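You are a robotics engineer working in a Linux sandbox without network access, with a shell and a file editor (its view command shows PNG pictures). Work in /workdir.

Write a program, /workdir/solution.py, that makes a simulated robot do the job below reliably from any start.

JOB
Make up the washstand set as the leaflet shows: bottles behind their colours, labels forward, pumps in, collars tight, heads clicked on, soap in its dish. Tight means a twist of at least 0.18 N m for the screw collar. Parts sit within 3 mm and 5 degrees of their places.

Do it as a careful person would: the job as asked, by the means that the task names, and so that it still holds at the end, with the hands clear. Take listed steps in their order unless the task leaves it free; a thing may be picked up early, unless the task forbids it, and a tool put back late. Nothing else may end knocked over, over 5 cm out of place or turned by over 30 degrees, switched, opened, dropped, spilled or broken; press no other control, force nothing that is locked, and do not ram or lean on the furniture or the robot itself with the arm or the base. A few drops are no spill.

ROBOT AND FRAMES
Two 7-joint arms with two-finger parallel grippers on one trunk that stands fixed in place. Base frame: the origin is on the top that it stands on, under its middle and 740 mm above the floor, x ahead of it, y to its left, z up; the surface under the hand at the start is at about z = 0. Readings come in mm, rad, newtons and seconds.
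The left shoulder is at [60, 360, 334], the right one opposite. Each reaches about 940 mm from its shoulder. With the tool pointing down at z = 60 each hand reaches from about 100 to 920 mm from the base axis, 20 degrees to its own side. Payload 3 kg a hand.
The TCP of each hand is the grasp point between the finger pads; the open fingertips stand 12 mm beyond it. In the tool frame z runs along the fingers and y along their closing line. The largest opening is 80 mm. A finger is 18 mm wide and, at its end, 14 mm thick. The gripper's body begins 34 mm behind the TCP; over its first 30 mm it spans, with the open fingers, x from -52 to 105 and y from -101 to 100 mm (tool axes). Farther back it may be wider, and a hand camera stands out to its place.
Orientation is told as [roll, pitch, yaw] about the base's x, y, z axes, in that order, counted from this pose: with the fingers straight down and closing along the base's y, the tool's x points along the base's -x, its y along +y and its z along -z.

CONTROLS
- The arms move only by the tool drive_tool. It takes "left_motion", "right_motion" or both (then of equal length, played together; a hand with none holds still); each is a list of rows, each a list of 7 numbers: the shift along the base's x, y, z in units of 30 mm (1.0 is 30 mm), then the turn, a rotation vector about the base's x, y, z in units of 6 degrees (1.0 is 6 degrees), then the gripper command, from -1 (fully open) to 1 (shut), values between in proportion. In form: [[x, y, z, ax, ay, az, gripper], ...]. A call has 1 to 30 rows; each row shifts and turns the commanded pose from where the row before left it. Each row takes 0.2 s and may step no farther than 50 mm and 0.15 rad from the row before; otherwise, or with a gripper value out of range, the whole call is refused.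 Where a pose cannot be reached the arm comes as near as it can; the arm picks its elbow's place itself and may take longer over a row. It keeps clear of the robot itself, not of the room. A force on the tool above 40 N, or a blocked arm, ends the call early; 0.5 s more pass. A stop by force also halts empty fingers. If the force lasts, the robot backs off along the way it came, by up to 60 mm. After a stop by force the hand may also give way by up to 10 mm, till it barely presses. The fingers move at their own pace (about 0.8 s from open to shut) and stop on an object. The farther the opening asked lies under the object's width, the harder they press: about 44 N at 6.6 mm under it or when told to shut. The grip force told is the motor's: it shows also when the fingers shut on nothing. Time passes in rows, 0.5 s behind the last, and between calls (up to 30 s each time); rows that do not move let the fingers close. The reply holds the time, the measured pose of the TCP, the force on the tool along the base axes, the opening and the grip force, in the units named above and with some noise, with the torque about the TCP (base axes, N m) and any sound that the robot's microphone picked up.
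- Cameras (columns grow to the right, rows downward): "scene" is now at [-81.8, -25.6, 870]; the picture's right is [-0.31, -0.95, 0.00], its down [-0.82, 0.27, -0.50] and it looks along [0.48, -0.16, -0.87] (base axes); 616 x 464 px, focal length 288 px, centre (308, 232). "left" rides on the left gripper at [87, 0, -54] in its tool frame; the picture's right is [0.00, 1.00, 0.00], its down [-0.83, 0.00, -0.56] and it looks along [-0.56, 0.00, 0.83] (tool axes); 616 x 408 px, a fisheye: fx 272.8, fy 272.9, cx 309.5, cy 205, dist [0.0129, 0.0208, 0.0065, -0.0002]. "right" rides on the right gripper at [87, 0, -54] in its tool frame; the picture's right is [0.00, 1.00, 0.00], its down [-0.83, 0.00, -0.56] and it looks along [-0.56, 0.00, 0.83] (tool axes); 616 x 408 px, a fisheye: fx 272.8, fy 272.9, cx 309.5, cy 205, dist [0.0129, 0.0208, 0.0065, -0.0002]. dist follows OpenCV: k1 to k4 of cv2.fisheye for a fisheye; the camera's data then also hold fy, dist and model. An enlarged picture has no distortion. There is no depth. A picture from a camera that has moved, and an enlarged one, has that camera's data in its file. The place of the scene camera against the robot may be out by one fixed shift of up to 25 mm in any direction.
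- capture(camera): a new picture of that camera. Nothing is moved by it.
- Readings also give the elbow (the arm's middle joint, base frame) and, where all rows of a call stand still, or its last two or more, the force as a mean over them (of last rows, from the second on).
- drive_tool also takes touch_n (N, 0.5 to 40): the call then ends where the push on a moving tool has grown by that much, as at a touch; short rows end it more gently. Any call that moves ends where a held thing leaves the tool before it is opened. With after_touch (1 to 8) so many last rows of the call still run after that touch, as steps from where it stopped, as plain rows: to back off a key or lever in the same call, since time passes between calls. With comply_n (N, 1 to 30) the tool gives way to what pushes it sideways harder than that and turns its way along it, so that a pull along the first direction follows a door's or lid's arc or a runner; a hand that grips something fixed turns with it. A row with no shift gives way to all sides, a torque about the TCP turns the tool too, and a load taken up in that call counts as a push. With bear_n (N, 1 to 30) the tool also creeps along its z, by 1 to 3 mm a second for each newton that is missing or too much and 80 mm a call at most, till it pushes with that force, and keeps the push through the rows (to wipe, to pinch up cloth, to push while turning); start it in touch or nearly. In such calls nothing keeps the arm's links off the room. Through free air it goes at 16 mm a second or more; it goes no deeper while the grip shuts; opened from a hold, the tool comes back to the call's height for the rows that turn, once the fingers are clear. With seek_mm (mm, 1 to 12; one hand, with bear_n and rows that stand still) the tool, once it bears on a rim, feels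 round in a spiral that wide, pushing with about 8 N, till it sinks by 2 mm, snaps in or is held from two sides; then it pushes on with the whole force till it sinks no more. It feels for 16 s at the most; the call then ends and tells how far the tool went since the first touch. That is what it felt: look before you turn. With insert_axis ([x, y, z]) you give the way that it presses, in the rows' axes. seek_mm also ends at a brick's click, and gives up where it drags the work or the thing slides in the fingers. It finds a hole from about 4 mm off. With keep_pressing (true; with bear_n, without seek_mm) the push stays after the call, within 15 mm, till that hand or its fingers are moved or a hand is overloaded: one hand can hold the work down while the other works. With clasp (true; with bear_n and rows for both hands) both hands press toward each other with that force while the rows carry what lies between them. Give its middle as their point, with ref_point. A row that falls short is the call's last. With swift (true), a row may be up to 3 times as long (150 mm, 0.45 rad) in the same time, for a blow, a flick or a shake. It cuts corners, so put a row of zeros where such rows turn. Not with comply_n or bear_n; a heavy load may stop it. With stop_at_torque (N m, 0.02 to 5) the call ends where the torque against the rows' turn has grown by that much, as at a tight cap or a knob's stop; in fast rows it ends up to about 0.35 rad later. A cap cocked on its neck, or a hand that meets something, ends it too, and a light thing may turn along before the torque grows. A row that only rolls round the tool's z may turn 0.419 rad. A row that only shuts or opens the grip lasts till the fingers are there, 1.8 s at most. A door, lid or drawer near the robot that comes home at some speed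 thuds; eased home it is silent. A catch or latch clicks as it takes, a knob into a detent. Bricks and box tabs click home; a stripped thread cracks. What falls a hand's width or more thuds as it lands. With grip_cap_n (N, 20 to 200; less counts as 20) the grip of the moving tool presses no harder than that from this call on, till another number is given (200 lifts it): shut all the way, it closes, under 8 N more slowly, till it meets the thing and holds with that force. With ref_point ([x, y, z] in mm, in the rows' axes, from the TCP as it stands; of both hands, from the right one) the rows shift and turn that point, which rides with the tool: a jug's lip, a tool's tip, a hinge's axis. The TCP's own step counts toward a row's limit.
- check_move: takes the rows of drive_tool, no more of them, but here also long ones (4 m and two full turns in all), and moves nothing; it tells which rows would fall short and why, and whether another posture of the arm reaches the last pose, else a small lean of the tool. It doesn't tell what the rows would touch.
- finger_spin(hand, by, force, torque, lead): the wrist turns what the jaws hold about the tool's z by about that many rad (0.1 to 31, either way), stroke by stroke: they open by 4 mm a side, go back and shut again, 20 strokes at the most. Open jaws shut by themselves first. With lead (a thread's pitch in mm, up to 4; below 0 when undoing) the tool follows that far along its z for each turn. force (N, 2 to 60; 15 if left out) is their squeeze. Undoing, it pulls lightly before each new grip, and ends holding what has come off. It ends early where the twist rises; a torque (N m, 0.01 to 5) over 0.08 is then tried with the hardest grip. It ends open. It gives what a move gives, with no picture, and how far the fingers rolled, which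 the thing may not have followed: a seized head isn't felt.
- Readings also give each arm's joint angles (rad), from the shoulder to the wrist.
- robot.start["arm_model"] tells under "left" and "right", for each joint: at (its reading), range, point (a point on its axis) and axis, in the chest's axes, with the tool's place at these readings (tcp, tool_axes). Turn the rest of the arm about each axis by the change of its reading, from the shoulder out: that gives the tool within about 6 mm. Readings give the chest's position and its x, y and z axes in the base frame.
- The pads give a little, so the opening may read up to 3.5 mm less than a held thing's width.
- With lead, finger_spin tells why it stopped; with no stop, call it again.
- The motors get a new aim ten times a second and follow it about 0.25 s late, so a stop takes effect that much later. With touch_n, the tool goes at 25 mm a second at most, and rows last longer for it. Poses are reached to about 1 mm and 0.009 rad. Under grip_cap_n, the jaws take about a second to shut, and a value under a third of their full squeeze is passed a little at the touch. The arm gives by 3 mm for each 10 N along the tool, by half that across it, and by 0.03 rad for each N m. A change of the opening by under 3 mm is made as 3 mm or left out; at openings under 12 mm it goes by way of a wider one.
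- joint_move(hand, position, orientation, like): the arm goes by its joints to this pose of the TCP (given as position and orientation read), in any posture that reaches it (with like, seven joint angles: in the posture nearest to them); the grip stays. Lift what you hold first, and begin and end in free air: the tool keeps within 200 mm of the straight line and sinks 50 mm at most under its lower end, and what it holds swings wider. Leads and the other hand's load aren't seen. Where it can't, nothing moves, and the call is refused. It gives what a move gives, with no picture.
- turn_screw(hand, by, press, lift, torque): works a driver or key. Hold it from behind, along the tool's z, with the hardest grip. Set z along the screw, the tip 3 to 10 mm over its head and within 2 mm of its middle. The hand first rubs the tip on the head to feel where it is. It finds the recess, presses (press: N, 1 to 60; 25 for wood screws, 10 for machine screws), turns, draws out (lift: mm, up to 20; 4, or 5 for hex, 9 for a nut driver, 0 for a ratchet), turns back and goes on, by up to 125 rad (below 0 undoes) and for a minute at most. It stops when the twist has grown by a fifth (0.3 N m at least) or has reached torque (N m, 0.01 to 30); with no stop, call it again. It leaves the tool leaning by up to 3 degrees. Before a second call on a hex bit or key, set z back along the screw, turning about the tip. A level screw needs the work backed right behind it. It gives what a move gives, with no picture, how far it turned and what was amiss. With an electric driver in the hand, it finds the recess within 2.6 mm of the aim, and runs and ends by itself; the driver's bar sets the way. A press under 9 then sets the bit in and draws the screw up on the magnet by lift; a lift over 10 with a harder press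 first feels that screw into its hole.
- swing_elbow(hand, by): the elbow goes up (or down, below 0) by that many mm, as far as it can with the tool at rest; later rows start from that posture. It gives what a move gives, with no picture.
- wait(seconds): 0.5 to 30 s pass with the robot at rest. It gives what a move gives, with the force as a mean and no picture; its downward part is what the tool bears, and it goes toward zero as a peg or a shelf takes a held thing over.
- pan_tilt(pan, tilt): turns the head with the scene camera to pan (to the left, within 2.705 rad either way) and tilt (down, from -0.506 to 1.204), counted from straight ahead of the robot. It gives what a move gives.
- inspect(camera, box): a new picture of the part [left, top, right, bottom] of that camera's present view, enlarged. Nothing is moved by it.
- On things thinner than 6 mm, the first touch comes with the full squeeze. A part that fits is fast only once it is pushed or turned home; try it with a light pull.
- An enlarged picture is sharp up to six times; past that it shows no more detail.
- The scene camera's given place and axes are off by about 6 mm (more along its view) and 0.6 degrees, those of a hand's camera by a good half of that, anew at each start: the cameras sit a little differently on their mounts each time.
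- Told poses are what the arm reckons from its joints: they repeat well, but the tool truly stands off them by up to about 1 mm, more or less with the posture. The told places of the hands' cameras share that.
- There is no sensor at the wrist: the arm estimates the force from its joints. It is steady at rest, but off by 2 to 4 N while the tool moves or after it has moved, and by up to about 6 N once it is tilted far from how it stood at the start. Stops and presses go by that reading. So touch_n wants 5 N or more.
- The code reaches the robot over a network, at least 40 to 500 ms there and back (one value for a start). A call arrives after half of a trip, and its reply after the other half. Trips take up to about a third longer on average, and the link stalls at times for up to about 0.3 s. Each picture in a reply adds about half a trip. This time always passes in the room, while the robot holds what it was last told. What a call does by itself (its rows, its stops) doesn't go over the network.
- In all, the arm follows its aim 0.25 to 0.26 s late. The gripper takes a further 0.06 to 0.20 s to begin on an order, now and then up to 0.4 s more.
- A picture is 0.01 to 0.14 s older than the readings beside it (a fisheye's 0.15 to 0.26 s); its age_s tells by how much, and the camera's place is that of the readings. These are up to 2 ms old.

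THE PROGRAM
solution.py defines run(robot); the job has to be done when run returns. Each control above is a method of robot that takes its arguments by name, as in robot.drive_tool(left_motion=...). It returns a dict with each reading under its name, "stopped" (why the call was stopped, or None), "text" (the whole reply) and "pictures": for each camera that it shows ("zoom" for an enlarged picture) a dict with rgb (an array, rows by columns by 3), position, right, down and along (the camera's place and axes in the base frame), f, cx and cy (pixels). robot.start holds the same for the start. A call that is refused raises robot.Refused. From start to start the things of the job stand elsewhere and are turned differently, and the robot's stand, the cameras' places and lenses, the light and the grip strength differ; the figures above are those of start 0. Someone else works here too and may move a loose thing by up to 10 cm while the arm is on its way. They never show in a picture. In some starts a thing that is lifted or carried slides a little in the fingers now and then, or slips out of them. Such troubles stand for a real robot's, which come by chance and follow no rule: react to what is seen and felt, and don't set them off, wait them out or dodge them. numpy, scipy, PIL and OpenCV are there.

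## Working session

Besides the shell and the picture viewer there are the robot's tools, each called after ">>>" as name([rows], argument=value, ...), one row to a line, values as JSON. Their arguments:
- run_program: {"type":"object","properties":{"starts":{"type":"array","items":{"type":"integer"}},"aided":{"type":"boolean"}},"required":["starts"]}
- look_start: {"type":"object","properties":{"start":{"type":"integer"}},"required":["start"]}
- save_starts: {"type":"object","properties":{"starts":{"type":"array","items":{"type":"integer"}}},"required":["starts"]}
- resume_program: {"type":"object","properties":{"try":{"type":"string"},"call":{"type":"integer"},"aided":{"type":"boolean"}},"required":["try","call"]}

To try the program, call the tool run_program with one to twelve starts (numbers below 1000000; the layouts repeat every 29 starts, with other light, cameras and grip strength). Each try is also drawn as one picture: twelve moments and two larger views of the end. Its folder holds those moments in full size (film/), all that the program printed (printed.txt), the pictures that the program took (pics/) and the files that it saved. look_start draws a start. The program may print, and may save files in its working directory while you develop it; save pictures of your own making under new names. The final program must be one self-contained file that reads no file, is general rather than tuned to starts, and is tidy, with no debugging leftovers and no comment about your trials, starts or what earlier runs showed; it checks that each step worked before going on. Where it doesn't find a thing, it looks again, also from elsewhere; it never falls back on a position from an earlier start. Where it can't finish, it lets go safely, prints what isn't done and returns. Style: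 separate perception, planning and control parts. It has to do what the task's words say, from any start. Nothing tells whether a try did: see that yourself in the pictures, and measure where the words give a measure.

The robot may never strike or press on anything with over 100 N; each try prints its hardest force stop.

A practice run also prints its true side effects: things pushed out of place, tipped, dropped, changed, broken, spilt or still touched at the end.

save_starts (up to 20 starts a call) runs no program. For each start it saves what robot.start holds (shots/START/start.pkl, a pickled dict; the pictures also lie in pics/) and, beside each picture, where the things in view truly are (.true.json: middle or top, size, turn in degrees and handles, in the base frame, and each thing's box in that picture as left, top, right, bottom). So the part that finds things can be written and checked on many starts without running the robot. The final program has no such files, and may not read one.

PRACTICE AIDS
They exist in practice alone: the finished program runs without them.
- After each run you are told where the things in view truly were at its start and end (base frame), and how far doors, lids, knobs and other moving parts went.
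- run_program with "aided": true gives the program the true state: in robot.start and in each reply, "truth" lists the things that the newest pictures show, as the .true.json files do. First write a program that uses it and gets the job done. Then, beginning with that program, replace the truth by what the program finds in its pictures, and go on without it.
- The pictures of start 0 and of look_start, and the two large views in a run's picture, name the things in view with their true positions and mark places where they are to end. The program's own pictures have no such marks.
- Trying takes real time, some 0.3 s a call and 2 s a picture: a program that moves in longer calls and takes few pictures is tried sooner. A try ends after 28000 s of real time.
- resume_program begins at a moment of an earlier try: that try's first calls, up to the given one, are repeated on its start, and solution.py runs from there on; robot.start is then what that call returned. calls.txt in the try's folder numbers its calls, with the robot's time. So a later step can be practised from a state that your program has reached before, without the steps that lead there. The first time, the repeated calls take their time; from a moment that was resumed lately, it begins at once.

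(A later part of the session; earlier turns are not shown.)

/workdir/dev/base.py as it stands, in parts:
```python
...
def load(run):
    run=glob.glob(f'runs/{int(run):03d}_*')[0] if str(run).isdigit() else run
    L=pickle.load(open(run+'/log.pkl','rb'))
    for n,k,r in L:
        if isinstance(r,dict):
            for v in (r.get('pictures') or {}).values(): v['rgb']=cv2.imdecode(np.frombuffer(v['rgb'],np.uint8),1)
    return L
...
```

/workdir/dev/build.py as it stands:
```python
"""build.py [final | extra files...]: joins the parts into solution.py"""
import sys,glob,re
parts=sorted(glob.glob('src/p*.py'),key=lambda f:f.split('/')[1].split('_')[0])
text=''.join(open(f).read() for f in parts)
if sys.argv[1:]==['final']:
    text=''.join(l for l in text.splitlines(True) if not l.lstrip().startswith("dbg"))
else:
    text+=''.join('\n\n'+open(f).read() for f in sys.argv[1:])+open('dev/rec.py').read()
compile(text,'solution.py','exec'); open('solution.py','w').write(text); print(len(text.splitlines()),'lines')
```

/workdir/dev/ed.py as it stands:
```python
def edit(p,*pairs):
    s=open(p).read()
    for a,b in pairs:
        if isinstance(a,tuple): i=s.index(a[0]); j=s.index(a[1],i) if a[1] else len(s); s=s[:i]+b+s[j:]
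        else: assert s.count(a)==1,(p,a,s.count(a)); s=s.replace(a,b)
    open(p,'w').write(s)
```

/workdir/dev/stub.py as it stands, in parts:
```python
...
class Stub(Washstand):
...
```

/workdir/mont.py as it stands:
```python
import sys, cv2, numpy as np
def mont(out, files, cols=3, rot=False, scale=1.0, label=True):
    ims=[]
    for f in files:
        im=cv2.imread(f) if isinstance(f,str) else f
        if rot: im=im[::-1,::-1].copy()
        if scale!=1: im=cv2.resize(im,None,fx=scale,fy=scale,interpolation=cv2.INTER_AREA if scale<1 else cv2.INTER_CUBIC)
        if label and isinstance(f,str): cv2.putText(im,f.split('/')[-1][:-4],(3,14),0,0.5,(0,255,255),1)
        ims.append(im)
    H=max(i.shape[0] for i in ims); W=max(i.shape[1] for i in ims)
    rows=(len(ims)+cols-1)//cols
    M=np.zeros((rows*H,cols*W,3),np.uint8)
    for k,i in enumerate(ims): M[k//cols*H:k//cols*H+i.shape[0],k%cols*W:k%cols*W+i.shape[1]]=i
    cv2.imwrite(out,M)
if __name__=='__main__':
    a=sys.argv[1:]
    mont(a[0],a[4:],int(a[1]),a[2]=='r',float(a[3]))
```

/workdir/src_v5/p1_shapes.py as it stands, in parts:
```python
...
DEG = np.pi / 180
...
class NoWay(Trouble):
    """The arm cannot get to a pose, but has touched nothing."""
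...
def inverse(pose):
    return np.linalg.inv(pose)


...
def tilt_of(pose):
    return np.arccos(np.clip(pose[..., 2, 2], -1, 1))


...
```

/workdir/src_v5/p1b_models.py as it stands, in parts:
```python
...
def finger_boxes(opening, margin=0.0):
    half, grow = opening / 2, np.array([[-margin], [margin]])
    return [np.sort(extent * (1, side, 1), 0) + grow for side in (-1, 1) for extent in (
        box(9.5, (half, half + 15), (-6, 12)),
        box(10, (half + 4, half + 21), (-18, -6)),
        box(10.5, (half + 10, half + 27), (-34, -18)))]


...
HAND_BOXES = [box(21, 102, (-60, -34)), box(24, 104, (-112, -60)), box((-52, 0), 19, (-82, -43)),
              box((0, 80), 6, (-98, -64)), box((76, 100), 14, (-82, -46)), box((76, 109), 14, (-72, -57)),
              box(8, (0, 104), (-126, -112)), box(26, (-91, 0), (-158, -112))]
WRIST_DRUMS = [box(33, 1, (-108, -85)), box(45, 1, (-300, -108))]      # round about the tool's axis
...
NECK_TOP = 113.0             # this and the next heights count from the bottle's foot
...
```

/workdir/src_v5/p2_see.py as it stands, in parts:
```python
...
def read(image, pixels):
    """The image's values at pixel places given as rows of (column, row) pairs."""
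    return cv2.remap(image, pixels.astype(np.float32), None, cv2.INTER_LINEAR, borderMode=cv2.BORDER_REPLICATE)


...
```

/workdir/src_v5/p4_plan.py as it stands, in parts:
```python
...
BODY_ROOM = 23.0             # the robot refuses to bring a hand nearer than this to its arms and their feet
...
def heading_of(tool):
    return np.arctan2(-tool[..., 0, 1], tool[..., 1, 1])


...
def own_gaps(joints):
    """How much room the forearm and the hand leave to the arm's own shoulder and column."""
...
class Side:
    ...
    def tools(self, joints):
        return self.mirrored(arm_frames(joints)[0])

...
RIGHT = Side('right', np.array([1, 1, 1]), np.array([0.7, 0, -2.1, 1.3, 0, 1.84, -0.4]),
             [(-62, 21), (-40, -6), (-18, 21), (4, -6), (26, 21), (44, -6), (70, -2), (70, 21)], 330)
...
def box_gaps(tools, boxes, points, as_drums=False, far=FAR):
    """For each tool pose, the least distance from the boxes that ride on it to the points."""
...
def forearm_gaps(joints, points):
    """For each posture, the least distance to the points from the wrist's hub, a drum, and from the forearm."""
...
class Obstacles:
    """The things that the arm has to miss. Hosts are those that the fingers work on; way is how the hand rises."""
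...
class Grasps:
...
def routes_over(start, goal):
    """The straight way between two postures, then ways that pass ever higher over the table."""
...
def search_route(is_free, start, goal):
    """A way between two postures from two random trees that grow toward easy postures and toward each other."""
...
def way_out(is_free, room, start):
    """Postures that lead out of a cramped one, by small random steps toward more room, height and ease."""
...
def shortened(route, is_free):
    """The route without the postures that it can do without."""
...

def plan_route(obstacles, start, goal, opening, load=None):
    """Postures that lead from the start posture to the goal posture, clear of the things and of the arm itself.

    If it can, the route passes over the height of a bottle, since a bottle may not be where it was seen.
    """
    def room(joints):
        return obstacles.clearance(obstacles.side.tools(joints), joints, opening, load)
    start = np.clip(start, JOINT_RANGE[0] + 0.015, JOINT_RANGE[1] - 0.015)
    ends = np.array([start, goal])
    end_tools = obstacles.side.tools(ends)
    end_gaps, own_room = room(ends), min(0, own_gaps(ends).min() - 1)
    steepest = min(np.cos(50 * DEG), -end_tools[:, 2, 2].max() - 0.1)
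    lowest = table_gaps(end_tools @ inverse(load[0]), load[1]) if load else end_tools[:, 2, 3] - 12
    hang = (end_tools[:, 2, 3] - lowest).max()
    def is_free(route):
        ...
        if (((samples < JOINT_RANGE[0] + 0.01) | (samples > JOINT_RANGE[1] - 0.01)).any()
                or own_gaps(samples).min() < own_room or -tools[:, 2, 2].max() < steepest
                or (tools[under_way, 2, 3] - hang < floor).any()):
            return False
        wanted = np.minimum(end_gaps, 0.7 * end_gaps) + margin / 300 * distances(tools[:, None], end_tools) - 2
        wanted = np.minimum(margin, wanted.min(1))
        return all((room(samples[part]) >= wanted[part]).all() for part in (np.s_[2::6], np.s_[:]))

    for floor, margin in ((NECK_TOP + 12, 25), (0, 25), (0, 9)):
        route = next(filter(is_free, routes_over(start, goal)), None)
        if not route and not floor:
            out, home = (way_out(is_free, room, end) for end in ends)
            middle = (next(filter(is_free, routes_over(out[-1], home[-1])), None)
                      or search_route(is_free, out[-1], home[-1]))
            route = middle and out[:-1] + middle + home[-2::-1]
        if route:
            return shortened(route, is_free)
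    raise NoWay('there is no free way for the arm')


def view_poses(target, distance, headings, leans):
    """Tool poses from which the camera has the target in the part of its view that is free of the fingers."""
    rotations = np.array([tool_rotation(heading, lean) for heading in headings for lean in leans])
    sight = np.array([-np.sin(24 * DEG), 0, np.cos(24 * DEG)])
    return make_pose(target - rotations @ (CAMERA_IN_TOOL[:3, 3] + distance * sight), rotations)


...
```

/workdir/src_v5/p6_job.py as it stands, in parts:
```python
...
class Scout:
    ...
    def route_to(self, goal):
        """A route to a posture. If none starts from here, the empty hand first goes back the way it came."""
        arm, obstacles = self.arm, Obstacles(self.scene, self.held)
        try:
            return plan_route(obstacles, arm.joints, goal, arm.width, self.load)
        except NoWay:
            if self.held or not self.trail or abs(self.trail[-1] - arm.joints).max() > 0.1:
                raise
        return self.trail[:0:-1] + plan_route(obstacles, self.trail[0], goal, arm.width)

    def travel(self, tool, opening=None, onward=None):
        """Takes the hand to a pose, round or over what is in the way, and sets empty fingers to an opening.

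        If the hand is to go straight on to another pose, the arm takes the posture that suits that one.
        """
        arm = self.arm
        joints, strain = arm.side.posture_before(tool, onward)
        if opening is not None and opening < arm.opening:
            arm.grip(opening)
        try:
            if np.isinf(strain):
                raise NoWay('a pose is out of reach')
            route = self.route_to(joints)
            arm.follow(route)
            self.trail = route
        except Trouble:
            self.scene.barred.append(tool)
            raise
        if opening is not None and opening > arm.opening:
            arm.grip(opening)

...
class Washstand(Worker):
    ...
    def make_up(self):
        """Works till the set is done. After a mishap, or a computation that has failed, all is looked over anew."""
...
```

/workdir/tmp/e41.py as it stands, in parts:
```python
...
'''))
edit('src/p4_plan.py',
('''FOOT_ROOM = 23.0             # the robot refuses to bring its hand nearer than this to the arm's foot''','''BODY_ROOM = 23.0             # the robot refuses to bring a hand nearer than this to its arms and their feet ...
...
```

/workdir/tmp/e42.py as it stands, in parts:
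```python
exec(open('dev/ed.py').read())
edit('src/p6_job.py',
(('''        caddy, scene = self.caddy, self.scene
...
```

```bash
cd /workdir && sed -n 10,25p src/p1b_models.py; sed -n 68,82p src/p1b_models.py; (V=1 timeout 200 python3 dev/stub.py 24 | grep -v "^host\|^held\|^take\|^width\|^check\|^touch\|^label\|^front" | head -40) ; grep -n "soap" runs/035_start24/dbg.txt 2>/dev/null | head; ls runs | tail -50 | tr '\n' ' '
```

```text
    half, grow = opening / 2, np.array([[-margin], [margin]])
    return [np.sort(extent * (1, side, 1), 0) + grow for side in (-1, 1) for extent in (
        box(9.5, (half, half + 15), (-6, 12)),
        box(10, (half + 4, half + 21), (-18, -6)),
        box(10.5, (half + 10, half + 27), (-34, -18)))]


# The right hand without its fingers, in the tool frame: body, block, camera on its stalk, cable and knob.
HAND_BOXES = [box(21, 102, (-60, -34)), box(24, 104, (-112, -60)), box((-52, 0), 19, (-82, -43)),
              box((0, 80), 6, (-98, -64)), box((76, 100), 14, (-82, -46)), box((76, 109), 14, (-72, -57)),
              box(8, (0, 104), (-126, -112)), box(26, (-91, 0), (-158, -112))]
WRIST_DRUMS = [box(33, 1, (-108, -85)), box(45, 1, (-300, -108))]      # round about the tool's axis


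def hand_screens(opening):
    """What of the hand hides things from its own camera."""
    creases=loop([(-210, -96.5, 0), (210, -96.5, 0), (210, 0, 265), (-210, 0, 265)]),
    skin=np.vstack([sheet((-210, -97, 0), (420, 0, 0), (0, 96, 265), (16, 7)),
                    sheet((-210, 97, 0), (420, 0, 0), (0, -96, 265), (40, 20))]))
WALL = Shape([], [box(380, (70, 72), (0, 700))])      # a bound for the wall behind the leaflet, in its frame
MAST = Shape([], [box(42, 42, (0, 80)), box((-110, 74), 29, (75, 104))]
             + [box((-24 - z / 8, 26 - z / 9), 16 + z / 60, (z, z + 100)) for z in range(100, 900, 100)])
ARM_FOOT = Shape([], [box((-155, 0), 97, (0, 40)), box((-140, 0), 75, (0, 140)), box(72, 72, (0, 400))])
ARM_FOOT.skin = np.vstack([box_skin(extent, 18) for extent in ARM_FOOT.boxes[:2]]
                          + [ring(73 if z < 150 else 64, z, 28) for z in range(0, 400, 15)])
IDLE_ARM = Shape([], [box(60, 130, (274, 394)), box(80, 80, (394, 750))])      # turned with its first joint
IDLE_HAND = Shape([], [box(125, 125, (-20, 300))])


ALL_ROUND = range(0, 360, 15)
LEANS = (-30, -20, -10, 0, 10, 20, 27, 34, 41, 48, 54)      # degrees; above 0 the camera's side of the hand rises
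030_start63 030_start72 031_start36 031_start58 031_start61 032_start59 032_start62 032_start64 032_start66 032_start67 032_start69 032_start70 032_start71 032_start73 032_start75 033_start36 033_start44 033_start61 033_start64 034_start87 034_start88 034_start89 034_start90 034_start91 034_start92 034_start93 034_start94 034_start95 034_start96 035_start20 035_start21 035_start22 035_start23 035_start24 035_start25 035_start26 035_start27 035_start28 035_start97 037_start23 038_start23 039_start26 040_start26 041_start21 041_start26 042_start23 042_start26 043_start12 043_start22 043_start3 
```

```bash
cd /workdir && (V=1 timeout 150 python3 -u dev/stub.py 24 > tmp/s24.txt 2>&1; grep -v "^host\|^held\|^take\|^width\|^check\|^touch\|^label\|^front" tmp/s24.txt | head -40); ls runs/035_start24 | head -20; cat runs/035_start24/printed.txt | head
```

```text
== yellow bottle cost 5.6 lean 0 t 0  
== purple bottle cost 6.7 lean 0 t 0  
== green bottle cost 23.8 lean 41 t 0 DETOUR 
aside green bottle [152.   8.   0.] 0
== green bottle cost 6.7 lean 0 t 0  
== pump cost 2.4 lean 0 t 0  
== pump cost 2.6 lean 0 t 0  
== pump cost 2.6 lean 0 t 0  
== collar cost 5.7 lean 0 t 0  
strokes of 120 lean 0
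== collar cost 5.7 lean 0 t 0  
strokes of 120 lean 0
== collar cost 8.9 lean 20 t 0  
strokes of 120 lean 0
== head cost 4.1 lean 0 t 0  
== head cost 4.0 lean 0 t 0  
== head cost 3.8 lean 10 t 0  
== soap cost 26.4 lean 10 t 0 DETOUR 
Mishap: there is no free way for the arm.
TROUBLE there is no free way for the arm
calls.txt
film
film.png
pics
printed.txt
solution.py
Mishap: the soap sits badly in the fingers.
The washstand set is made up.
```

```bash
cd /workdir && cat > tmp/k1.py <<'E'
import sys
src=open('dev/stub.py').read().split("MISHAPS=4")[0]
sys.argv=sys.argv[:1]+sys.argv[1:]
exec(src)
class Stop(BaseException): pass
_plan=plan_route
def plan_route(obstacles,start,goal,opening,load=None):
    try: return _plan(obstacles,start,goal,opening,load)
    except NoWay:
        pickle.dump((obstacles.all,obstacles.foreign,obstacles.tall,obstacles.body,start,goal,opening,load,w.trail),open(f'tmp/fail{k}.pkl','wb')); raise Stop
k=int(sys.argv[1]); w=Stub(k)
try: w.make_up()
except Stop: print('saved',notes)
E
cat > tmp/k2.py <<'E'
exec(open('dev/base.py').read())
k=int(sys.argv[1])
ob=Obstacles.__new__(Obstacles); ob.all,ob.foreign,ob.tall,ob.body,start,goal,opening,load,trail=pickle.load(open(f'tmp/fail{k}.pkl','rb')); ob.side=RIGHT
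def parts(q,opening=opening,load=load):
    q=q[None]; t=RIGHT.tools(q); f=finger_boxes(opening); hand=np.array(HAND_BOXES)
    o=dict(fing=box_gaps(t,f,ob.foreign)[0],hand=box_gaps(t,hand,ob.all)[0],body=box_gaps(t,hand,ob.body,far=200)[0]-BODY_ROOM,drum=box_gaps(t,WRIST_DRUMS,ob.tall,as_drums=True)[0],fore=forearm_gaps(q,ob.tall)[0],own=own_gaps(q)[0])
    if load: o['load']=box_gaps(t@inverse(load[0]),load[1],ob.foreign)[0]
    return f"{q[0]} tcp {t[0,:3,3].round()} head {heading_of(t[0])/DEG:.0f} tilt {180-tilt_of(t[0])/DEG:.0f} "+' '.join(f'{a}={b:.0f}' for a,b in o.items())
if __name__=='__main__':
    print('start',parts(start)); print('goal ',parts(goal))
    for q in trail: print('trail',parts(q))
E
(python3 tmp/k1.py 24 & python3 tmp/k1.py 3; wait) 2>&1 | cut -c1-300; python3 tmp/k2.py 24; python3 tmp/k2.py 3
```

```text
saved ['out7/2s', 'out10/0s', 'rrt FAIL 10s', 'out7/3s', 'out10/0s', 'rrt FAIL 9s']
saved ['green bottle c24 l41 D', 'out6/2s', 'out13/2s', 'out14/2s', 'out8/2s', 'aside green bottle 0', 'out6/1s', 'out11/1s', 'out11/1s', 'out5/1s', 'soap c26 l10 D', 'out5/1s', 'out11/1s', 'rrt 0s', 'out21/1s', 'out10/1s', 'rrt FAIL 8s', 'out21/1s', 'out10/1s', 'rrt FAIL 9s']
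start [ 0.85 -0.02  0.54  2.98 -2.02 -0.02  1.97] tcp [  22. -124.   79.] head 82 tilt 10 fing=60 hand=42 body=19 drum=60 fore=60 own=12 load=60
goal  [ 0.85  0.4   0.55  2.33 -0.53  0.67 -3.41] tcp [138. 117.  79.] head -60 tilt 10 fing=56 hand=28 body=39 drum=57 fore=19 own=197 load=60
trail [ 1.4  -0.18 -0.62  2.52 -0.02  0.92 -2.61] tcp [347. -58. 222.] head -164 tilt 10 fing=41 hand=60 body=177 drum=60 fore=60 own=209 load=26
trail [ 1.4   0.09 -0.33  2.19 -0.08  0.6  -2.06] tcp [348. 161. 280.] head -175 tilt 16 fing=60 hand=58 body=154 drum=60 fore=60 own=303 load=46
trail [ 1.48 -0.15 -0.5   2.43 -2.08 -0.33  0.83] tcp [201.  94. 307.] head 125 tilt 43 fing=60 hand=60 body=157 drum=60 fore=60 own=145 load=60
trail [ 1.56 -0.27 -0.3   2.46 -2.85 -0.56  1.95] tcp [109.  -1. 286.] head 125 tilt 26 fing=57 hand=42 body=148 drum=60 fore=60 own=139 load=60
trail [ 1.16 -0.34  0.18  2.77 -2.59 -0.2   2.02] tcp [ 80. -33. 205.] head 108 tilt 31 fing=27 hand=35 body=116 drum=55 fore=60 own=64 load=32
trail [ 0.92 -0.15  0.44  2.89 -2.34 -0.1   1.98] tcp [ 55. -87. 119.] head 99 tilt 18 fing=43 hand=38 body=49 drum=60 fore=60 own=22 load=31
trail [ 0.85 -0.02  0.54  2.98 -2.02 -0.02  1.97] tcp [  22. -124.   79.] head 82 tilt 10 fing=60 hand=42 body=19 drum=60 fore=60 own=12 load=60
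start [ 1.47 -0.16 -0.28  2.66  0.65  0.67 -1.95] tcp [173.  44. 197.] head 150 tilt 25 fing=60 hand=60 body=177 drum=60 fore=60 own=168
goal  [ 0.46 -0.69  1.44  2.26  0.29  1.13  1.69] tcp [-91.  91. 282.] head -0 tilt 25 fing=26 hand=25 body=69 drum=50 fore=20 own=202
trail [1.15 0.32 0.05 2.01 0.37 1.32 0.5 ] tcp [177. 126. 189.] head 30 tilt 35 fing=60 hand=60 body=67 drum=60 fore=60 own=331
trail [ 1.47 -0.16 -0.28  2.66  0.65  0.67 -1.95] tcp [173.  44. 197.] head 150 tilt 25 fing=60 hand=60 body=177 drum=60 fore=60 own=168
```

```bash
cd /workdir && cat > tmp/e_trail.py <<'E'
exec(open('dev/ed.py').read())
edit('src/p4_plan.py',
("def plan_route(obstacles, start, goal, opening, load=None):","def plan_route(obstacles, start, goal, opening, load=None, retreat=()):"),
("""    If it can, the route passes over the height of a bottle, since a bottle may not be where it was seen.
""","""    If it can, the route passes over the height of a bottle, since a bottle may not be where it was seen.
    At need it begins with the postures of the retreat.
"""),
(("    for floor, margin in ((NECK_TOP + 12, 25), (0, 25), (0, 9)):","def view_poses"),
"""    for floor, margin in ((NECK_TOP + 12, 25), (0, 25), (0, 9)):
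        route = next(filter(is_free, routes_over(start, goal)), None)
        for lead in () if floor else ([start], [start, *retreat])[:1 + bool(retreat)]:
            if not route and is_free([start] + lead):
                out, home = (way_out(is_free, room, end) for end in (lead[-1], goal))
                middle = (next(filter(is_free, routes_over(out[-1], home[-1])), None)
                          or search_route(is_free, out[-1], home[-1]))
                route = middle and lead[:-1] + out[:-1] + middle + home[-2::-1]
        if route:
            return shortened(route, is_free)
    raise NoWay('there is no free way for the arm')


"""))
edit('src/p6_job.py',
(("""        \"\"\"A route to a posture. If none""","    def travel("),
"""        \"\"\"A route to a posture. If none is found from here, the empty hand first goes back the way it came.\"\"\"
        arm, obstacles, retreat = self.arm, Obstacles(self.scene, self.held), self.trail[::-1]
        try:
            return plan_route(obstacles, arm.joints, goal, arm.width, self.load, retreat)
        except NoWay:
            if self.held or not retreat or abs(retreat[0] - arm.joints).max() > 0.1:
                raise
        return retreat[:-1] + plan_route(obstacles, retreat[-1], goal, arm.width)

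"""))
E
cat dev/ed.py; python3 tmp/e_trail.py; sed -n '/^def plan_route/,/^def view_poses/p' src/p4_plan.py | tail -18; sed -n '/def route_to/,/def travel/p' src/p6_job.py; (timeout 400 python3 dev/stub.py 24 & timeout 400 python3 dev/stub.py 7; wait) | cut -c1-700
```

```text
def edit(p,*pairs):
    s=open(p).read()
    for a,b in pairs:
        if isinstance(a,tuple): i=s.index(a[0]); j=s.index(a[1],i) if a[1] else len(s); s=s[:i]+b+s[j:]
        else: assert s.count(a)==1,(p,a,s.count(a)); s=s.replace(a,b)
    open(p,'w').write(s)
        wanted = np.minimum(end_gaps, 0.7 * end_gaps) + margin / 300 * distances(tools[:, None], end_tools) - 2
        wanted = np.minimum(margin, wanted.min(1))
        return all((room(samples[part]) >= wanted[part]).all() for part in (np.s_[2::6], np.s_[:]))

    for floor, margin in ((NECK_TOP + 12, 25), (0, 25), (0, 9)):
        route = next(filter(is_free, routes_over(start, goal)), None)
        for lead in () if floor else ([start], [start, *retreat])[:1 + bool(retreat)]:
            if not route and is_free([start] + lead):
                out, home = (way_out(is_free, room, end) for end in (lead[-1], goal))
                middle = (next(filter(is_free, routes_over(out[-1], home[-1])), None)
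                          or search_route(is_free, out[-1], home[-1]))
                route = middle and lead[:-1] + out[:-1] + middle + home[-2::-1]
        if route:
            return shortened(route, is_free)
    raise NoWay('there is no free way for the arm')


def view_poses(target, distance, headings, leans):
    def route_to(self, goal):
        """A route to a posture. If none is found from here, the empty hand first goes back the way it came."""
        arm, obstacles, retreat = self.arm, Obstacles(self.scene, self.held), self.trail[::-1]
        try:
            return plan_route(obstacles, arm.joints, goal, arm.width, self.load, retreat)
        except NoWay:
            if self.held or not retreat or abs(retreat[0] - arm.joints).max() > 0.1:
                raise
        return retreat[:-1] + plan_route(obstacles, retreat[-1], goal, arm.width)

    def travel(self, tool, opening=None, onward=None):
7 108s 122 out6/2s; out5/1s; rrt FAIL 8s; out6/2s; out5/1s; rrt FAIL 7s; out6/1s; out5/1s; rrt FAIL 7s; out6/2s; out5/1s; rrt FAIL 8s; out6/2s; out5/1s; rrt FAIL 7s; out6/3s; out5/1s; rrt FAIL 7s; out6/1s; out10/1s; out10/3s; out12/3s; out8/1s; out8/1s
24 108s 258 green bottle c24 l41 D; out6/2s; out13/1s; out14/2s; out8/2s; aside green bottle 0; out6/2s; out11/1s; out11/1s; out5/2s; soap c26 l10 D; out5/2s; out11/2s; rrt 0s; out21/1s; out10/2s; rrt FAIL 8s; out21/2s; out10/5s; rrt FAIL 11s; out5/3s; out10/3s; aside soap 0; out11/3s; out15/3s; out20/3s; out2/2s
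```

```bash
cd /workdir && cp -r src src_v6 && python3 dev/build.py final && python3 dev/lint.py; wc -l solution.py; cp solution.py tmp/final_b.py; python3 dev/build.py dev/truth.py; cat dev/ends.py; cat dev/sum.py; cat dev/g.sh
```

```text
2660 lines
unused def run
2660 solution.py
2749 lines
"""the end state of runs from the truth in their logs"""
import sys,pickle,glob,numpy as np
for d in sys.argv[1:]:
    L=pickle.load(open(d+'/log.pkl','rb')); T=[r['truth'] for n,k,r in L if isinstance(r,dict) and r.get('truth')]
    if not T: continue
    def last(key):
        return next(([t for t in ts if key in t['name']] for ts in T[::-1] if sum(key in t['name'] for t in ts)>=(3 if key in('bottle','pump head') else 1)),[])
    c=last('caddy')[0]; a=np.radians(c['yaw']); R=np.array([[np.cos(a),np.sin(a)],[-np.sin(a),np.cos(a)]])
    loc=lambda t:R@(np.array(t['centre'][:2])-c['centre'][:2])
    out=[]
    for t in last('soap'): out.append('soap %s %d'%((loc(t)-(0,-45)).round(1),(t['yaw']-c['yaw']+90)%180-90))
    for t in last('bottle'): p=loc(t); out.append('%s %d'%((p-(80*round(p[0]/80),35.4)).round(1),(t['yaw']-c['yaw']+180)%360-180))
    print(d[5:],' | '.join(out))
"""sum.py run: mishaps and troubles in short"""
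import sys,glob,re
for d in sorted(glob.glob(f'runs/{int(sys.argv[1]):03d}_*')):
    t=open(d+'/printed.txt').read(); print(d[9:],'|',' / '.join(l.replace('Mishap: ','')[:60] for l in t.splitlines() if not l.startswith('calls'))[:400])
#!/bin/bash
# g.sh run_start pattern before after
echo "=== $1 $2"; grep -v "scene:\|caddy again\|PUSH -\|front [a-z]* bottle" runs/$1/dbg.txt | grep -m1 -B$3 -A$4 "$2" | sed 's/; the commanded pose.*//; s/  */ /g' | cut -c1-170
```

>>> run_program(starts=[140,127,129,131,143,123,134,144,120,121], aided=true)

```text
start 140: the program ran to its end; ended at 1061 s after 631 calls; force stops 0; side effects: none; picture: runs/044_start140/film.png
truly, at the start (base frame, mm): cement caddy middle [317.0, -140.0, 18.0], turned -86.0 degrees; yellow pump bottle middle [293.0, 151.0, 57.0], turned 133.0 degrees; pump insert middle [550.0, -227.0, 89.0], turned -34.0 degrees; green pump bottle middle [69.0, 146.0, 57.0], turned -30.0 degrees; pump insert middle [599.0, -261.0, 89.0], turned -34.0 degrees; purple pump bottle middle [201.0, 79.0, 57.0], turned 3.0 degrees; pump insert middle [649.0, -294.0, 89.0], turned -34.0 degrees; pink soap cake middle [22.0, -127.0, 12.0], turned 172.0 degrees; screw collar middle [275.0, -402.0, 9.0], turned -22.0 degrees; pump head middle [436.0, -300.0, 20.0], turned 147.0 degrees; screw collar middle [428.0, -470.0, 9.0], turned -46.0 degrees; pump head middle [483.0, -335.0, 20.0], turned -95.0 degrees; screw collar middle [584.0, -439.0, 9.0], turned -12.0 degrees; pump head middle [540.0, -367.0, 20.0], turned 147.0 degrees; washstand set leaflet middle [585.0, 36.0, 133.0], turned -41.0 degrees; peg board middle [482.0, -344.0, 8.0], turned -33.0 degrees
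truly, at the end (base frame, mm): cement caddy middle [317.0, -140.0, 18.0], turned -86.0 degrees; yellow pump bottle middle [346.0, -57.0, 69.0], turned -86.0 degrees; pump insert middle [357.0, -217.0, 89.0], turned 140.0 degrees; green pump bottle middle [353.0, -137.0, 69.0], turned -86.0 degrees; pump insert middle [347.0, -56.0, 89.0], turned 83.0 degrees; purple pump bottle middle [357.0, -218.0, 69.0], turned -87.0 degrees; pump insert middle [353.0, -136.0, 89.0], turned -53.0 degrees; pink soap cake middle [274.0, -144.0, 24.0], turned -86.0 degrees; screw collar middle [346.0, -57.0, 121.0], turned -90.0 degrees; pump head middle [335.0, -57.0, 159.0], turned -86.0 degrees; screw collar middle [357.0, -218.0, 121.0], turned -40.0 degrees; pump head middle [341.0, -137.0, 159.0], turned -86.0 degrees; screw collar middle [353.0, -137.0, 121.0], turned -112.0 degrees; pump head middle [346.0, -218.0, 159.0], turned -87.0 degrees; peg board middle [481.0, -343.0, 8.0], turned -33.0 degrees; pump stand middle [599.0, -261.0, 62.0], turned -34.0 degrees
The washstand set is made up.
calls 631 pictures 95 cpu 64

start 127: the program ran to its end; ended at 1271 s after 683 calls; force stops 1, the hardest at 40 N; side effects: none; picture: runs/044_start127/film.png
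truly, at the start (base frame, mm): cement caddy middle [426.0, -185.0, 18.0], turned -163.0 degrees; yellow pump bottle middle [211.0, 87.0, 57.0], turned 96.0 degrees; pump insert middle [629.0, -288.0, 89.0], turned -39.0 degrees; green pump bottle middle [48.0, -100.0, 57.0], turned -18.0 degrees; pump insert middle [676.0, -326.0, 89.0], turned -39.0 degrees; purple pump bottle middle [299.0, -48.0, 57.0], turned 87.0 degrees; pump insert middle [722.0, -364.0, 89.0], turned -39.0 degrees; pink soap cake middle [294.0, -328.0, 12.0], turned -66.0 degrees; screw collar middle [461.0, -436.0, 9.0], turned -31.0 degrees; pump head middle [596.0, -382.0, 20.0], turned 117.0 degrees; screw collar middle [497.0, -538.0, 9.0], turned -18.0 degrees; pump head middle [624.0, -437.0, 20.0], turned 117.0 degrees; screw collar middle [467.0, -608.0, 9.0], turned -53.0 degrees; pump head middle [653.0, -492.0, 20.0], turned 117.0 degrees; washstand set leaflet middle [586.0, 38.0, 133.0], turned -41.0 degrees; peg board middle [614.0, -442.0, 8.0], turned -63.0 degrees
truly, at the end (base frame, mm): cement caddy middle [427.0, -185.0, 18.0], turned -163.0 degrees; yellow pump bottle middle [514.0, -195.0, 69.0], turned -163.0 degrees; pump insert middle [513.0, -194.0, 89.0], turned -172.0 degrees; green pump bottle middle [437.0, -218.0, 69.0], turned -163.0 degrees; pump insert middle [437.0, -218.0, 89.0], turned 93.0 degrees; purple pump bottle middle [360.0, -241.0, 69.0], turned -163.0 degrees; pump insert middle [360.0, -241.0, 89.0], turned 132.0 degrees; pink soap cake middle [413.0, -142.0, 24.0], turned 16.0 degrees; screw collar middle [514.0, -195.0, 121.0], turned 99.0 degrees; pump head middle [357.0, -230.0, 159.0], turned -163.0 degrees; screw collar middle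 [360.0, -241.0, 121.0], turned -170.0 degrees; pump head middle [510.0, -183.0, 159.0], turned -163.0 degrees; screw collar middle [437.0, -218.0, 121.0], turned -101.0 degrees; pump head middle [434.0, -207.0, 159.0], turned -163.0 degrees; washstand set leaflet middle [586.0, 38.0, 133.0], turned -41.0 degrees; pump stand middle [676.0, -326.0, 62.0], turned -39.0 degrees
The washstand set is made up.
calls 683 pictures 101 cpu 220

start 129: the program ran to its end; ended at 1754 s after 1008 calls; force stops 0; side effects: none; picture: runs/044_start129/film.png
truly, at the start (base frame, mm): cement caddy middle [358.0, -259.0, 18.0], turned 91.0 degrees; yellow pump bottle middle [377.0, 66.0, 57.0], turned -62.0 degrees; pump insert middle [406.0, -467.0, 89.0], turned -73.0 degrees; green pump bottle middle [201.0, 4.0, 57.0], turned -114.0 degrees; pump insert middle [424.0, -524.0, 89.0], turned -73.0 degrees; purple pump bottle middle [324.0, -42.0, 57.0], turned 123.0 degrees; pump insert middle [441.0, -581.0, 89.0], turned -73.0 degrees; pink soap cake middle [202.0, -177.0, 12.0], turned 94.0 degrees; screw collar middle [198.0, -373.0, 9.0], turned -122.0 degrees; pump head middle [299.0, -475.0, 20.0], turned 95.0 degrees; screw collar middle [178.0, -465.0, 9.0], turned -68.0 degrees; pump head middle [298.0, -540.0, 20.0], turned -55.0 degrees; screw collar middle [206.0, -618.0, 9.0], turned -97.0 degrees; pump head middle [311.0, -599.0, 20.0], turned 95.0 degrees; washstand set leaflet middle [568.0, -103.0, 133.0], turned -84.0 degrees; pump stand middle [424.0, -524.0, 62.0], turned -73.0 degrees
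truly, at the end (base frame, mm): cement caddy middle [358.0, -259.0, 18.0], turned 91.0 degrees; yellow pump bottle middle [325.0, -339.0, 69.0], turned 91.0 degrees; pump insert middle [323.0, -261.0, 89.0], turned -126.0 degrees; green pump bottle middle [322.0, -261.0, 69.0], turned 91.0 degrees; pump insert middle [321.0, -180.0, 89.0], turned -164.0 degrees; purple pump bottle middle [321.0, -180.0, 69.0], turned 91.0 degrees; pump insert middle [325.0, -339.0, 89.0], turned -79.0 degrees; pink soap cake middle [401.0, -258.0, 24.0], turned -88.0 degrees; screw collar middle [321.0, -180.0, 121.0], turned 81.0 degrees; pump head middle [333.0, -180.0, 159.0], turned 92.0 degrees; screw collar middle [322.0, -261.0, 121.0], turned -149.0 degrees; pump head middle [335.0, -261.0, 159.0], turned 89.0 degrees; screw collar middle [325.0, -339.0, 121.0], turned 30.0 degrees; pump head middle [337.0, -338.0, 159.0], turned 92.0 degrees; pump stand middle [423.0, -524.0, 62.0], turned -73.0 degrees; washstand set leaflet middle [568.0, -103.0, 133.0], turned -84.0 degrees
Mishap: the arm fell short.
Mishap: the arm fell short.
The washstand set is made up.
calls 1008 pictures 141 cpu 242

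start 131: the program ran to its end; ended at 1498 s after 783 calls; force stops 0; side effects: none; picture: runs/044_start131/film.png
truly, at the start (base frame, mm): cement caddy middle [308.0, -279.0, 18.0], turned -4.0 degrees; yellow pump bottle middle [357.0, -59.0, 57.0], turned -71.0 degrees; pump insert middle [377.0, -481.0, 89.0], turned -84.0 degrees; green pump bottle middle [127.0, -25.0, 57.0], turned 57.0 degrees; pump insert middle [384.0, -541.0, 89.0], turned -84.0 degrees; purple pump bottle middle [251.0, -80.0, 57.0], turned -63.0 degrees; pump insert middle [390.0, -600.0, 89.0], turned -84.0 degrees; pink soap cake middle [100.0, -132.0, 12.0], turned -158.0 degrees; screw collar middle [151.0, -476.0, 9.0], turned -62.0 degrees; pump head middle [265.0, -519.0, 20.0], turned 87.0 degrees; screw collar middle [111.0, -545.0, 9.0], turned -61.0 degrees; pump head middle [261.0, -581.0, 20.0], turned 87.0 degrees; screw collar middle [178.0, -620.0, 9.0], turned -104.0 degrees; pump head middle [258.0, -643.0, 20.0], turned 87.0 degrees; pump stand middle [384.0, -541.0, 62.0], turned -84.0 degrees; washstand set leaflet middle [588.0, -304.0, 133.0], turned -95.0 degrees
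truly, at the end (base frame, mm): cement caddy middle [308.0, -278.0, 18.0], turned -4.0 degrees; yellow pump bottle middle [231.0, -238.0, 69.0], turned -6.0 degrees; pump insert middle [391.0, -250.0, 89.0], turned 145.0 degrees; green pump bottle middle [311.0, -243.0, 69.0], turned -5.0 degrees; pump insert middle [311.0, -243.0, 89.0], turned -61.0 degrees; purple pump bottle middle [391.0, -250.0, 69.0], turned -5.0 degrees; pump insert middle [231.0, -238.0, 89.0], turned -66.0 degrees; pink soap cake middle [305.0, -324.0, 24.0], turned 176.0 degrees; screw collar middle [391.0, -250.0, 121.0], turned -160.0 degrees; pump head middle [390.0, -262.0, 159.0], turned -4.0 degrees; screw collar middle [311.0, -243.0, 121.0], turned 23.0 degrees; pump head middle [310.0, -254.0, 159.0], turned -4.0 degrees; screw collar middle [231.0, -238.0, 121.0], turned 14.0 degrees; pump head middle [230.0, -250.0, 159.0], turned -4.0 degrees; washstand set leaflet middle [588.0, -304.0, 133.0], turned -95.0 degrees; pump stand middle [384.0, -541.0, 62.0], turned -84.0 degrees
Mishap: the soap sits badly in the fingers.
The washstand set is made up.
calls 783 pictures 118 cpu 61

start 143: the program ran to its end; ended at 1482 s after 830 calls; force stops 0; side effects: none; picture: runs/044_start143/film.png
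truly, at the start (base frame, mm): cement caddy middle [268.0, -219.0, 18.0], turned -116.0 degrees; yellow pump bottle middle [353.0, 114.0, 57.0], turned -59.0 degrees; pump insert middle [422.0, -484.0, 89.0], turned -61.0 degrees; green pump bottle middle [260.0, 138.0, 57.0], turned -127.0 degrees; pump insert middle [451.0, -537.0, 89.0], turned -61.0 degrees; purple pump bottle middle [292.0, -22.0, 57.0], turned -73.0 degrees; pump insert middle [480.0, -589.0, 89.0], turned -61.0 degrees; pink soap cake middle [164.0, 36.0, 12.0], turned 176.0 degrees; screw collar middle [219.0, -421.0, 9.0], turned -90.0 degrees; pump head middle [316.0, -437.0, 20.0], turned 93.0 degrees; screw collar middle [160.0, -507.0, 9.0], turned -95.0 degrees; pump head middle [319.0, -498.0, 20.0], turned 93.0 degrees; screw collar middle [236.0, -544.0, 9.0], turned -77.0 degrees; pump head middle [323.0, -560.0, 20.0], turned 93.0 degrees; washstand set leaflet middle [555.0, -104.0, 133.0], turned -84.0 degrees
truly, at the end (base frame, mm): cement caddy middle [268.0, -219.0, 18.0], turned -116.0 degrees; yellow pump bottle middle [334.0, -163.0, 69.0], turned -117.0 degrees; pump insert middle [335.0, -163.0, 89.0], turned -150.0 degrees; green pump bottle middle [299.0, -235.0, 69.0], turned -117.0 degrees; pump insert middle [299.0, -235.0, 89.0], turned -97.0 degrees; purple pump bottle middle [265.0, -306.0, 69.0], turned -116.0 degrees; pump insert middle [265.0, -307.0, 89.0], turned -18.0 degrees; pink soap cake middle [230.0, -198.0, 24.0], turned -117.0 degrees; screw collar middle [334.0, -163.0, 121.0], turned 173.0 degrees; pump head middle [324.0, -158.0, 159.0], turned -116.0 degrees; screw collar middle [299.0, -235.0, 121.0], turned 89.0 degrees; pump head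 middle [288.0, -229.0, 159.0], turned -118.0 degrees; screw collar middle [265.0, -306.0, 121.0], turned 165.0 degrees; pump head middle [254.0, -301.0, 159.0], turned -116.0 degrees; washstand set leaflet middle [555.0, -104.0, 133.0], turned -84.0 degrees; peg board middle [307.0, -499.0, 8.0], turned -87.0 degrees
The washstand set is made up.
calls 830 pictures 110 cpu 53

start 123: the program ran to its end; ended at 1240 s after 613 calls; force stops 0; side effects: none; picture: runs/044_start123/film.png
truly, at the start (base frame, mm): cement caddy middle [341.0, -159.0, 18.0], turned -139.0 degrees; yellow pump bottle middle [273.0, 32.0, 57.0], turned -23.0 degrees; pump insert middle [572.0, -248.0, 89.0], turned -52.0 degrees; green pump bottle middle [68.0, -128.0, 57.0], turned -15.0 degrees; pump insert middle [609.0, -295.0, 89.0], turned -52.0 degrees; purple pump bottle middle [217.0, -80.0, 57.0], turned -44.0 degrees; pump insert middle [646.0, -342.0, 89.0], turned -52.0 degrees; pink soap cake middle [419.0, -320.0, 12.0], turned 55.0 degrees; screw collar middle [379.0, -412.0, 9.0], turned -44.0 degrees; pump head middle [534.0, -399.0, 20.0], turned 135.0 degrees; screw collar middle [479.0, -355.0, 9.0], turned -6.0 degrees; pump head middle [577.0, -443.0, 20.0], turned 135.0 degrees; screw collar middle [415.0, -525.0, 9.0], turned -53.0 degrees; pump head middle [621.0, -487.0, 20.0], turned 135.0 degrees; washstand set leaflet middle [588.0, 50.0, 133.0], turned -41.0 degrees; pump stand middle [609.0, -295.0, 62.0], turned -52.0 degrees
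truly, at the end (base frame, mm): cement caddy middle [341.0, -159.0, 18.0], turned -139.0 degrees; yellow pump bottle middle [425.0, -132.0, 69.0], turned -139.0 degrees; pump insert middle [364.0, -185.0, 89.0], turned 85.0 degrees; green pump bottle middle [364.0, -186.0, 69.0], turned -140.0 degrees; pump insert middle [424.0, -132.0, 89.0], turned 64.0 degrees; purple pump bottle middle [304.0, -239.0, 69.0], turned -139.0 degrees; pump insert middle [304.0, -239.0, 89.0], turned -38.0 degrees; pink soap cake middle [311.0, -126.0, 24.0], turned -139.0 degrees; screw collar middle [425.0, -132.0, 121.0], turned 89.0 degrees; pump head middle [356.0, -177.0, 159.0], turned -138.0 degrees; screw collar middle [364.0, -186.0, 121.0], turned 21.0 degrees; pump head middle [417.0, -123.0, 159.0], turned -139.0 degrees; screw collar middle [304.0, -239.0, 121.0], turned -7.0 degrees; pump head middle [297.0, -231.0, 159.0], turned -138.0 degrees; washstand set leaflet middle [588.0, 50.0, 133.0], turned -41.0 degrees; pump stand middle [609.0, -295.0, 62.0], turned -52.0 degrees
The washstand set is made up.
calls 613 pictures 95 cpu 96

start 134: the program ran to its end; ended at 1191 s after 624 calls; force stops 0; side effects: none; picture: runs/044_start134/film.png
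truly, at the start (base frame, mm): cement caddy middle [362.0, -255.0, 18.0], turned -96.0 degrees; yellow pump bottle middle [196.0, 100.0, 57.0], turned 12.0 degrees; pump insert middle [641.0, -258.0, 89.0], turned -56.0 degrees; green pump bottle middle [100.0, -160.0, 57.0], turned -27.0 degrees; pump insert middle [674.0, -308.0, 89.0], turned -56.0 degrees; purple pump bottle middle [211.0, -39.0, 57.0], turned -14.0 degrees; pump insert middle [708.0, -357.0, 89.0], turned -56.0 degrees; pink soap cake middle [399.0, -6.0, 12.0], turned 98.0 degrees; screw collar middle [366.0, -494.0, 9.0], turned -76.0 degrees; pump head middle [542.0, -349.0, 20.0], turned 141.0 degrees; screw collar middle [411.0, -455.0, 9.0], turned -52.0 degrees; pump head middle [590.0, -388.0, 20.0], turned 141.0 degrees; screw collar middle [538.0, -481.0, 9.0], turned -111.0 degrees; pump head middle [638.0, -427.0, 20.0], turned 141.0 degrees; washstand set leaflet middle [568.0, 51.0, 133.0], turned -43.0 degrees; pump stand middle [674.0, -308.0, 62.0], turned -56.0 degrees
truly, at the end (base frame, mm): cement caddy middle [362.0, -255.0, 18.0], turned -96.0 degrees; yellow pump bottle middle [405.0, -179.0, 69.0], turned -97.0 degrees; pump insert middle [405.0, -179.0, 89.0], turned 172.0 degrees; green pump bottle middle [396.0, -259.0, 69.0], turned -97.0 degrees; pump insert middle [396.0, -258.0, 89.0], turned -6.0 degrees; purple pump bottle middle [388.0, -338.0, 69.0], turned -96.0 degrees; pump insert middle [388.0, -338.0, 89.0], turned 69.0 degrees; pink soap cake middle [318.0, -251.0, 24.0], turned 85.0 degrees; screw collar middle [388.0, -338.0, 121.0], turned -75.0 degrees; pump head middle [377.0, -337.0, 160.0], turned -95.0 degrees; screw collar middle [396.0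, -259.0, 121.0], turned -86.0 degrees; pump head middle [384.0, -257.0, 159.0], turned -96.0 degrees; screw collar middle [405.0, -179.0, 121.0], turned 30.0 degrees; pump head middle [393.0, -178.0, 159.0], turned -96.0 degrees; peg board middle [583.0, -397.0, 8.0], turned -39.0 degrees; washstand set leaflet middle [568.0, 51.0, 133.0], turned -43.0 degrees
The washstand set is made up.
calls 624 pictures 92 cpu 162

start 144: the program ran to its end; ended at 1304 s after 683 calls; force stops 0; side effects: none; picture: runs/044_start144/film.png
truly, at the start (base frame, mm): cement caddy middle [383.0, -297.0, 18.0], turned 59.0 degrees; yellow pump bottle middle [233.0, 135.0, 57.0], turned 147.0 degrees; pump insert middle [640.0, -299.0, 89.0], turned -43.0 degrees; green pump bottle middle [144.0, -174.0, 57.0], turned -57.0 degrees; pump insert middle [684.0, -340.0, 89.0], turned -43.0 degrees; purple pump bottle middle [279.0, 9.0, 57.0], turned -149.0 degrees; pump insert middle [727.0, -381.0, 89.0], turned -43.0 degrees; pink soap cake middle [291.0, -148.0, 12.0], turned 29.0 degrees; screw collar middle [479.0, -424.0, 9.0], turned -76.0 degrees; pump head middle [534.0, -371.0, 20.0], turned 149.0 degrees; screw collar middle [492.0, -525.0, 9.0], turned -177.0 degrees; pump head middle [587.0, -403.0, 20.0], turned 149.0 degrees; screw collar middle [402.0, -561.0, 9.0], turned -75.0 degrees; pump head middle [642.0, -453.0, 20.0], turned -119.0 degrees; washstand set leaflet middle [532.0, 92.0, 133.0], turned -49.0 degrees; peg board middle [581.0, -413.0, 8.0], turned -31.0 degrees
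truly, at the end (base frame, mm): cement caddy middle [383.0, -297.0, 18.0], turned 59.0 degrees; yellow pump bottle middle [311.0, -346.0, 69.0], turned 59.0 degrees; pump insert middle [353.0, -279.0, 89.0], turned -36.0 degrees; green pump bottle middle [353.0, -279.0, 69.0], turned 58.0 degrees; pump insert middle [311.0, -347.0, 89.0], turned -13.0 degrees; purple pump bottle middle [394.0, -211.0, 69.0], turned 57.0 degrees; pump insert middle [395.0, -211.0, 89.0], turned -166.0 degrees; pink soap cake middle [422.0, -319.0, 24.0], turned -121.0 degrees; screw collar middle [353.0, -279.0, 121.0], turned 151.0 degrees; pump head middle [321.0, -353.0, 159.0], turned 59.0 degrees; screw collar middle [394.0, -211.0, 121.0], turned -41.0 degrees; pump head middle [363.0, -285.0, 159.0], turned 59.0 degrees; screw collar middle [311.0, -346.0, 121.0], turned -130.0 degrees; pump head middle [405.0, -217.0, 159.0], turned 56.0 degrees; peg board middle [581.0, -413.0, 8.0], turned -31.0 degrees; pump stand middle [684.0, -340.0, 62.0], turned -43.0 degrees
The washstand set is made up.
calls 683 pictures 104 cpu 44

start 120: the program ran to its end; ended at 1133 s after 621 calls; force stops 0; side effects: none; picture: runs/044_start120/film.png
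truly, at the start (base frame, mm): cement caddy middle [440.0, -195.0, 18.0], turned 178.0 degrees; yellow pump bottle middle [279.0, 30.0, 57.0], turned 137.0 degrees; pump insert middle [648.0, -320.0, 89.0], turned -57.0 degrees; green pump bottle middle [118.0, 23.0, 57.0], turned -15.0 degrees; pump insert middle [681.0, -371.0, 89.0], turned -57.0 degrees; purple pump bottle middle [207.0, -147.0, 57.0], turned 176.0 degrees; pump insert middle [714.0, -421.0, 89.0], turned -57.0 degrees; pink soap cake middle [321.0, -388.0, 12.0], turned 165.0 degrees; screw collar middle [444.0, -477.0, 9.0], turned -42.0 degrees; pump head middle [556.0, -424.0, 20.0], turned 166.0 degrees; screw collar middle [354.0, -480.0, 9.0], turned -43.0 degrees; pump head middle [599.0, -471.0, 20.0], turned -84.0 degrees; screw collar middle [503.0, -526.0, 9.0], turned -84.0 degrees; pump head middle [647.0, -507.0, 20.0], turned 132.0 degrees; washstand set leaflet middle [594.0, 47.0, 133.0], turned -45.0 degrees; peg board middle [597.0, -469.0, 8.0], turned -48.0 degrees
truly, at the end (base frame, mm): cement caddy middle [440.0, -195.0, 18.0], turned 178.0 degrees; yellow pump bottle middle [520.0, -232.0, 69.0], turned 178.0 degrees; pump insert middle [520.0, -231.0, 89.0], turned -166.0 degrees; green pump bottle middle [440.0, -229.0, 69.0], turned 177.0 degrees; pump insert middle [439.0, -229.0, 89.0], turned 138.0 degrees; purple pump bottle middle [359.0, -228.0, 69.0], turned 178.0 degrees; pump insert middle [359.0, -228.0, 89.0], turned -2.0 degrees; pink soap cake middle [442.0, -151.0, 24.0], turned -2.0 degrees; screw collar middle [359.0, -228.0, 121.0], turned 141.0 degrees; pump head middle [360.0, -216.0, 159.0], turned 177.0 degrees; screw collar middle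 [520.0, -232.0, 121.0], turned -56.0 degrees; pump head middle [439.0, -217.0, 159.0], turned 178.0 degrees; screw collar middle [440.0, -229.0, 121.0], turned 143.0 degrees; pump head middle [520.0, -219.0, 159.0], turned 178.0 degrees; washstand set leaflet middle [594.0, 47.0, 133.0], turned -45.0 degrees; pump stand middle [681.0, -370.0, 62.0], turned -57.0 degrees
Mishap: the collar is not where it was.
The washstand set is made up.
calls 621 pictures 103 cpu 51

start 121: the program ran to its end; ended at 1038 s after 608 calls; force stops 0; side effects: none; picture: runs/044_start121/film.png
truly, at the start (base frame, mm): cement caddy middle [383.0, -258.0, 18.0], turned 128.0 degrees; yellow pump bottle middle [162.0, -81.0, 57.0], turned -35.0 degrees; pump insert middle [639.0, -345.0, 89.0], turned -36.0 degrees; green pump bottle middle [100.0, -158.0, 57.0], turned -37.0 degrees; pump insert middle [687.0, -381.0, 89.0], turned -36.0 degrees; purple pump bottle middle [275.0, -95.0, 57.0], turned -54.0 degrees; pump insert middle [735.0, -417.0, 89.0], turned -36.0 degrees; pink soap cake middle [362.0, 103.0, 12.0], turned -155.0 degrees; screw collar middle [374.0, -486.0, 9.0], turned -25.0 degrees; pump head middle [572.0, -390.0, 20.0], turned 40.0 degrees; screw collar middle [498.0, -458.0, 9.0], turned 91.0 degrees; pump head middle [603.0, -454.0, 20.0], turned -134.0 degrees; screw collar middle [482.0, -569.0, 9.0], turned -14.0 degrees; pump head middle [654.0, -490.0, 20.0], turned 129.0 degrees; washstand set leaflet middle [609.0, -36.0, 133.0], turned -44.0 degrees; peg board middle [606.0, -449.0, 8.0], turned -51.0 degrees
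truly, at the end (base frame, mm): cement caddy middle [383.0, -257.0, 18.0], turned 128.0 degrees; yellow pump bottle middle [405.0, -341.0, 69.0], turned 128.0 degrees; pump insert middle [404.0, -340.0, 89.0], turned -50.0 degrees; green pump bottle middle [356.0, -279.0, 69.0], turned 128.0 degrees; pump insert middle [307.0, -217.0, 89.0], turned -116.0 degrees; purple pump bottle middle [306.0, -216.0, 69.0], turned 128.0 degrees; pump insert middle [355.0, -278.0, 89.0], turned 53.0 degrees; pink soap cake middle [418.0, -229.0, 24.0], turned 128.0 degrees; screw collar middle [356.0, -279.0, 121.0], turned -150.0 degrees; pump head middle [414.0, -333.0, 159.0], turned 127.0 degrees; screw collar middle [306.0, -216.0, 121.0], turned -163.0 degrees; pump head middle [364.0, -270.0, 159.0], turned 131.0 degrees; screw collar middle [405.0, -341.0, 121.0], turned -151.0 degrees; pump head middle [316.0, -209.0, 159.0], turned 130.0 degrees; washstand set leaflet middle [609.0, -36.0, 133.0], turned -44.0 degrees; peg board middle [606.0, -449.0, 8.0], turned -51.0 degrees
The washstand set is made up.
calls 608 pictures 94 cpu 47
```

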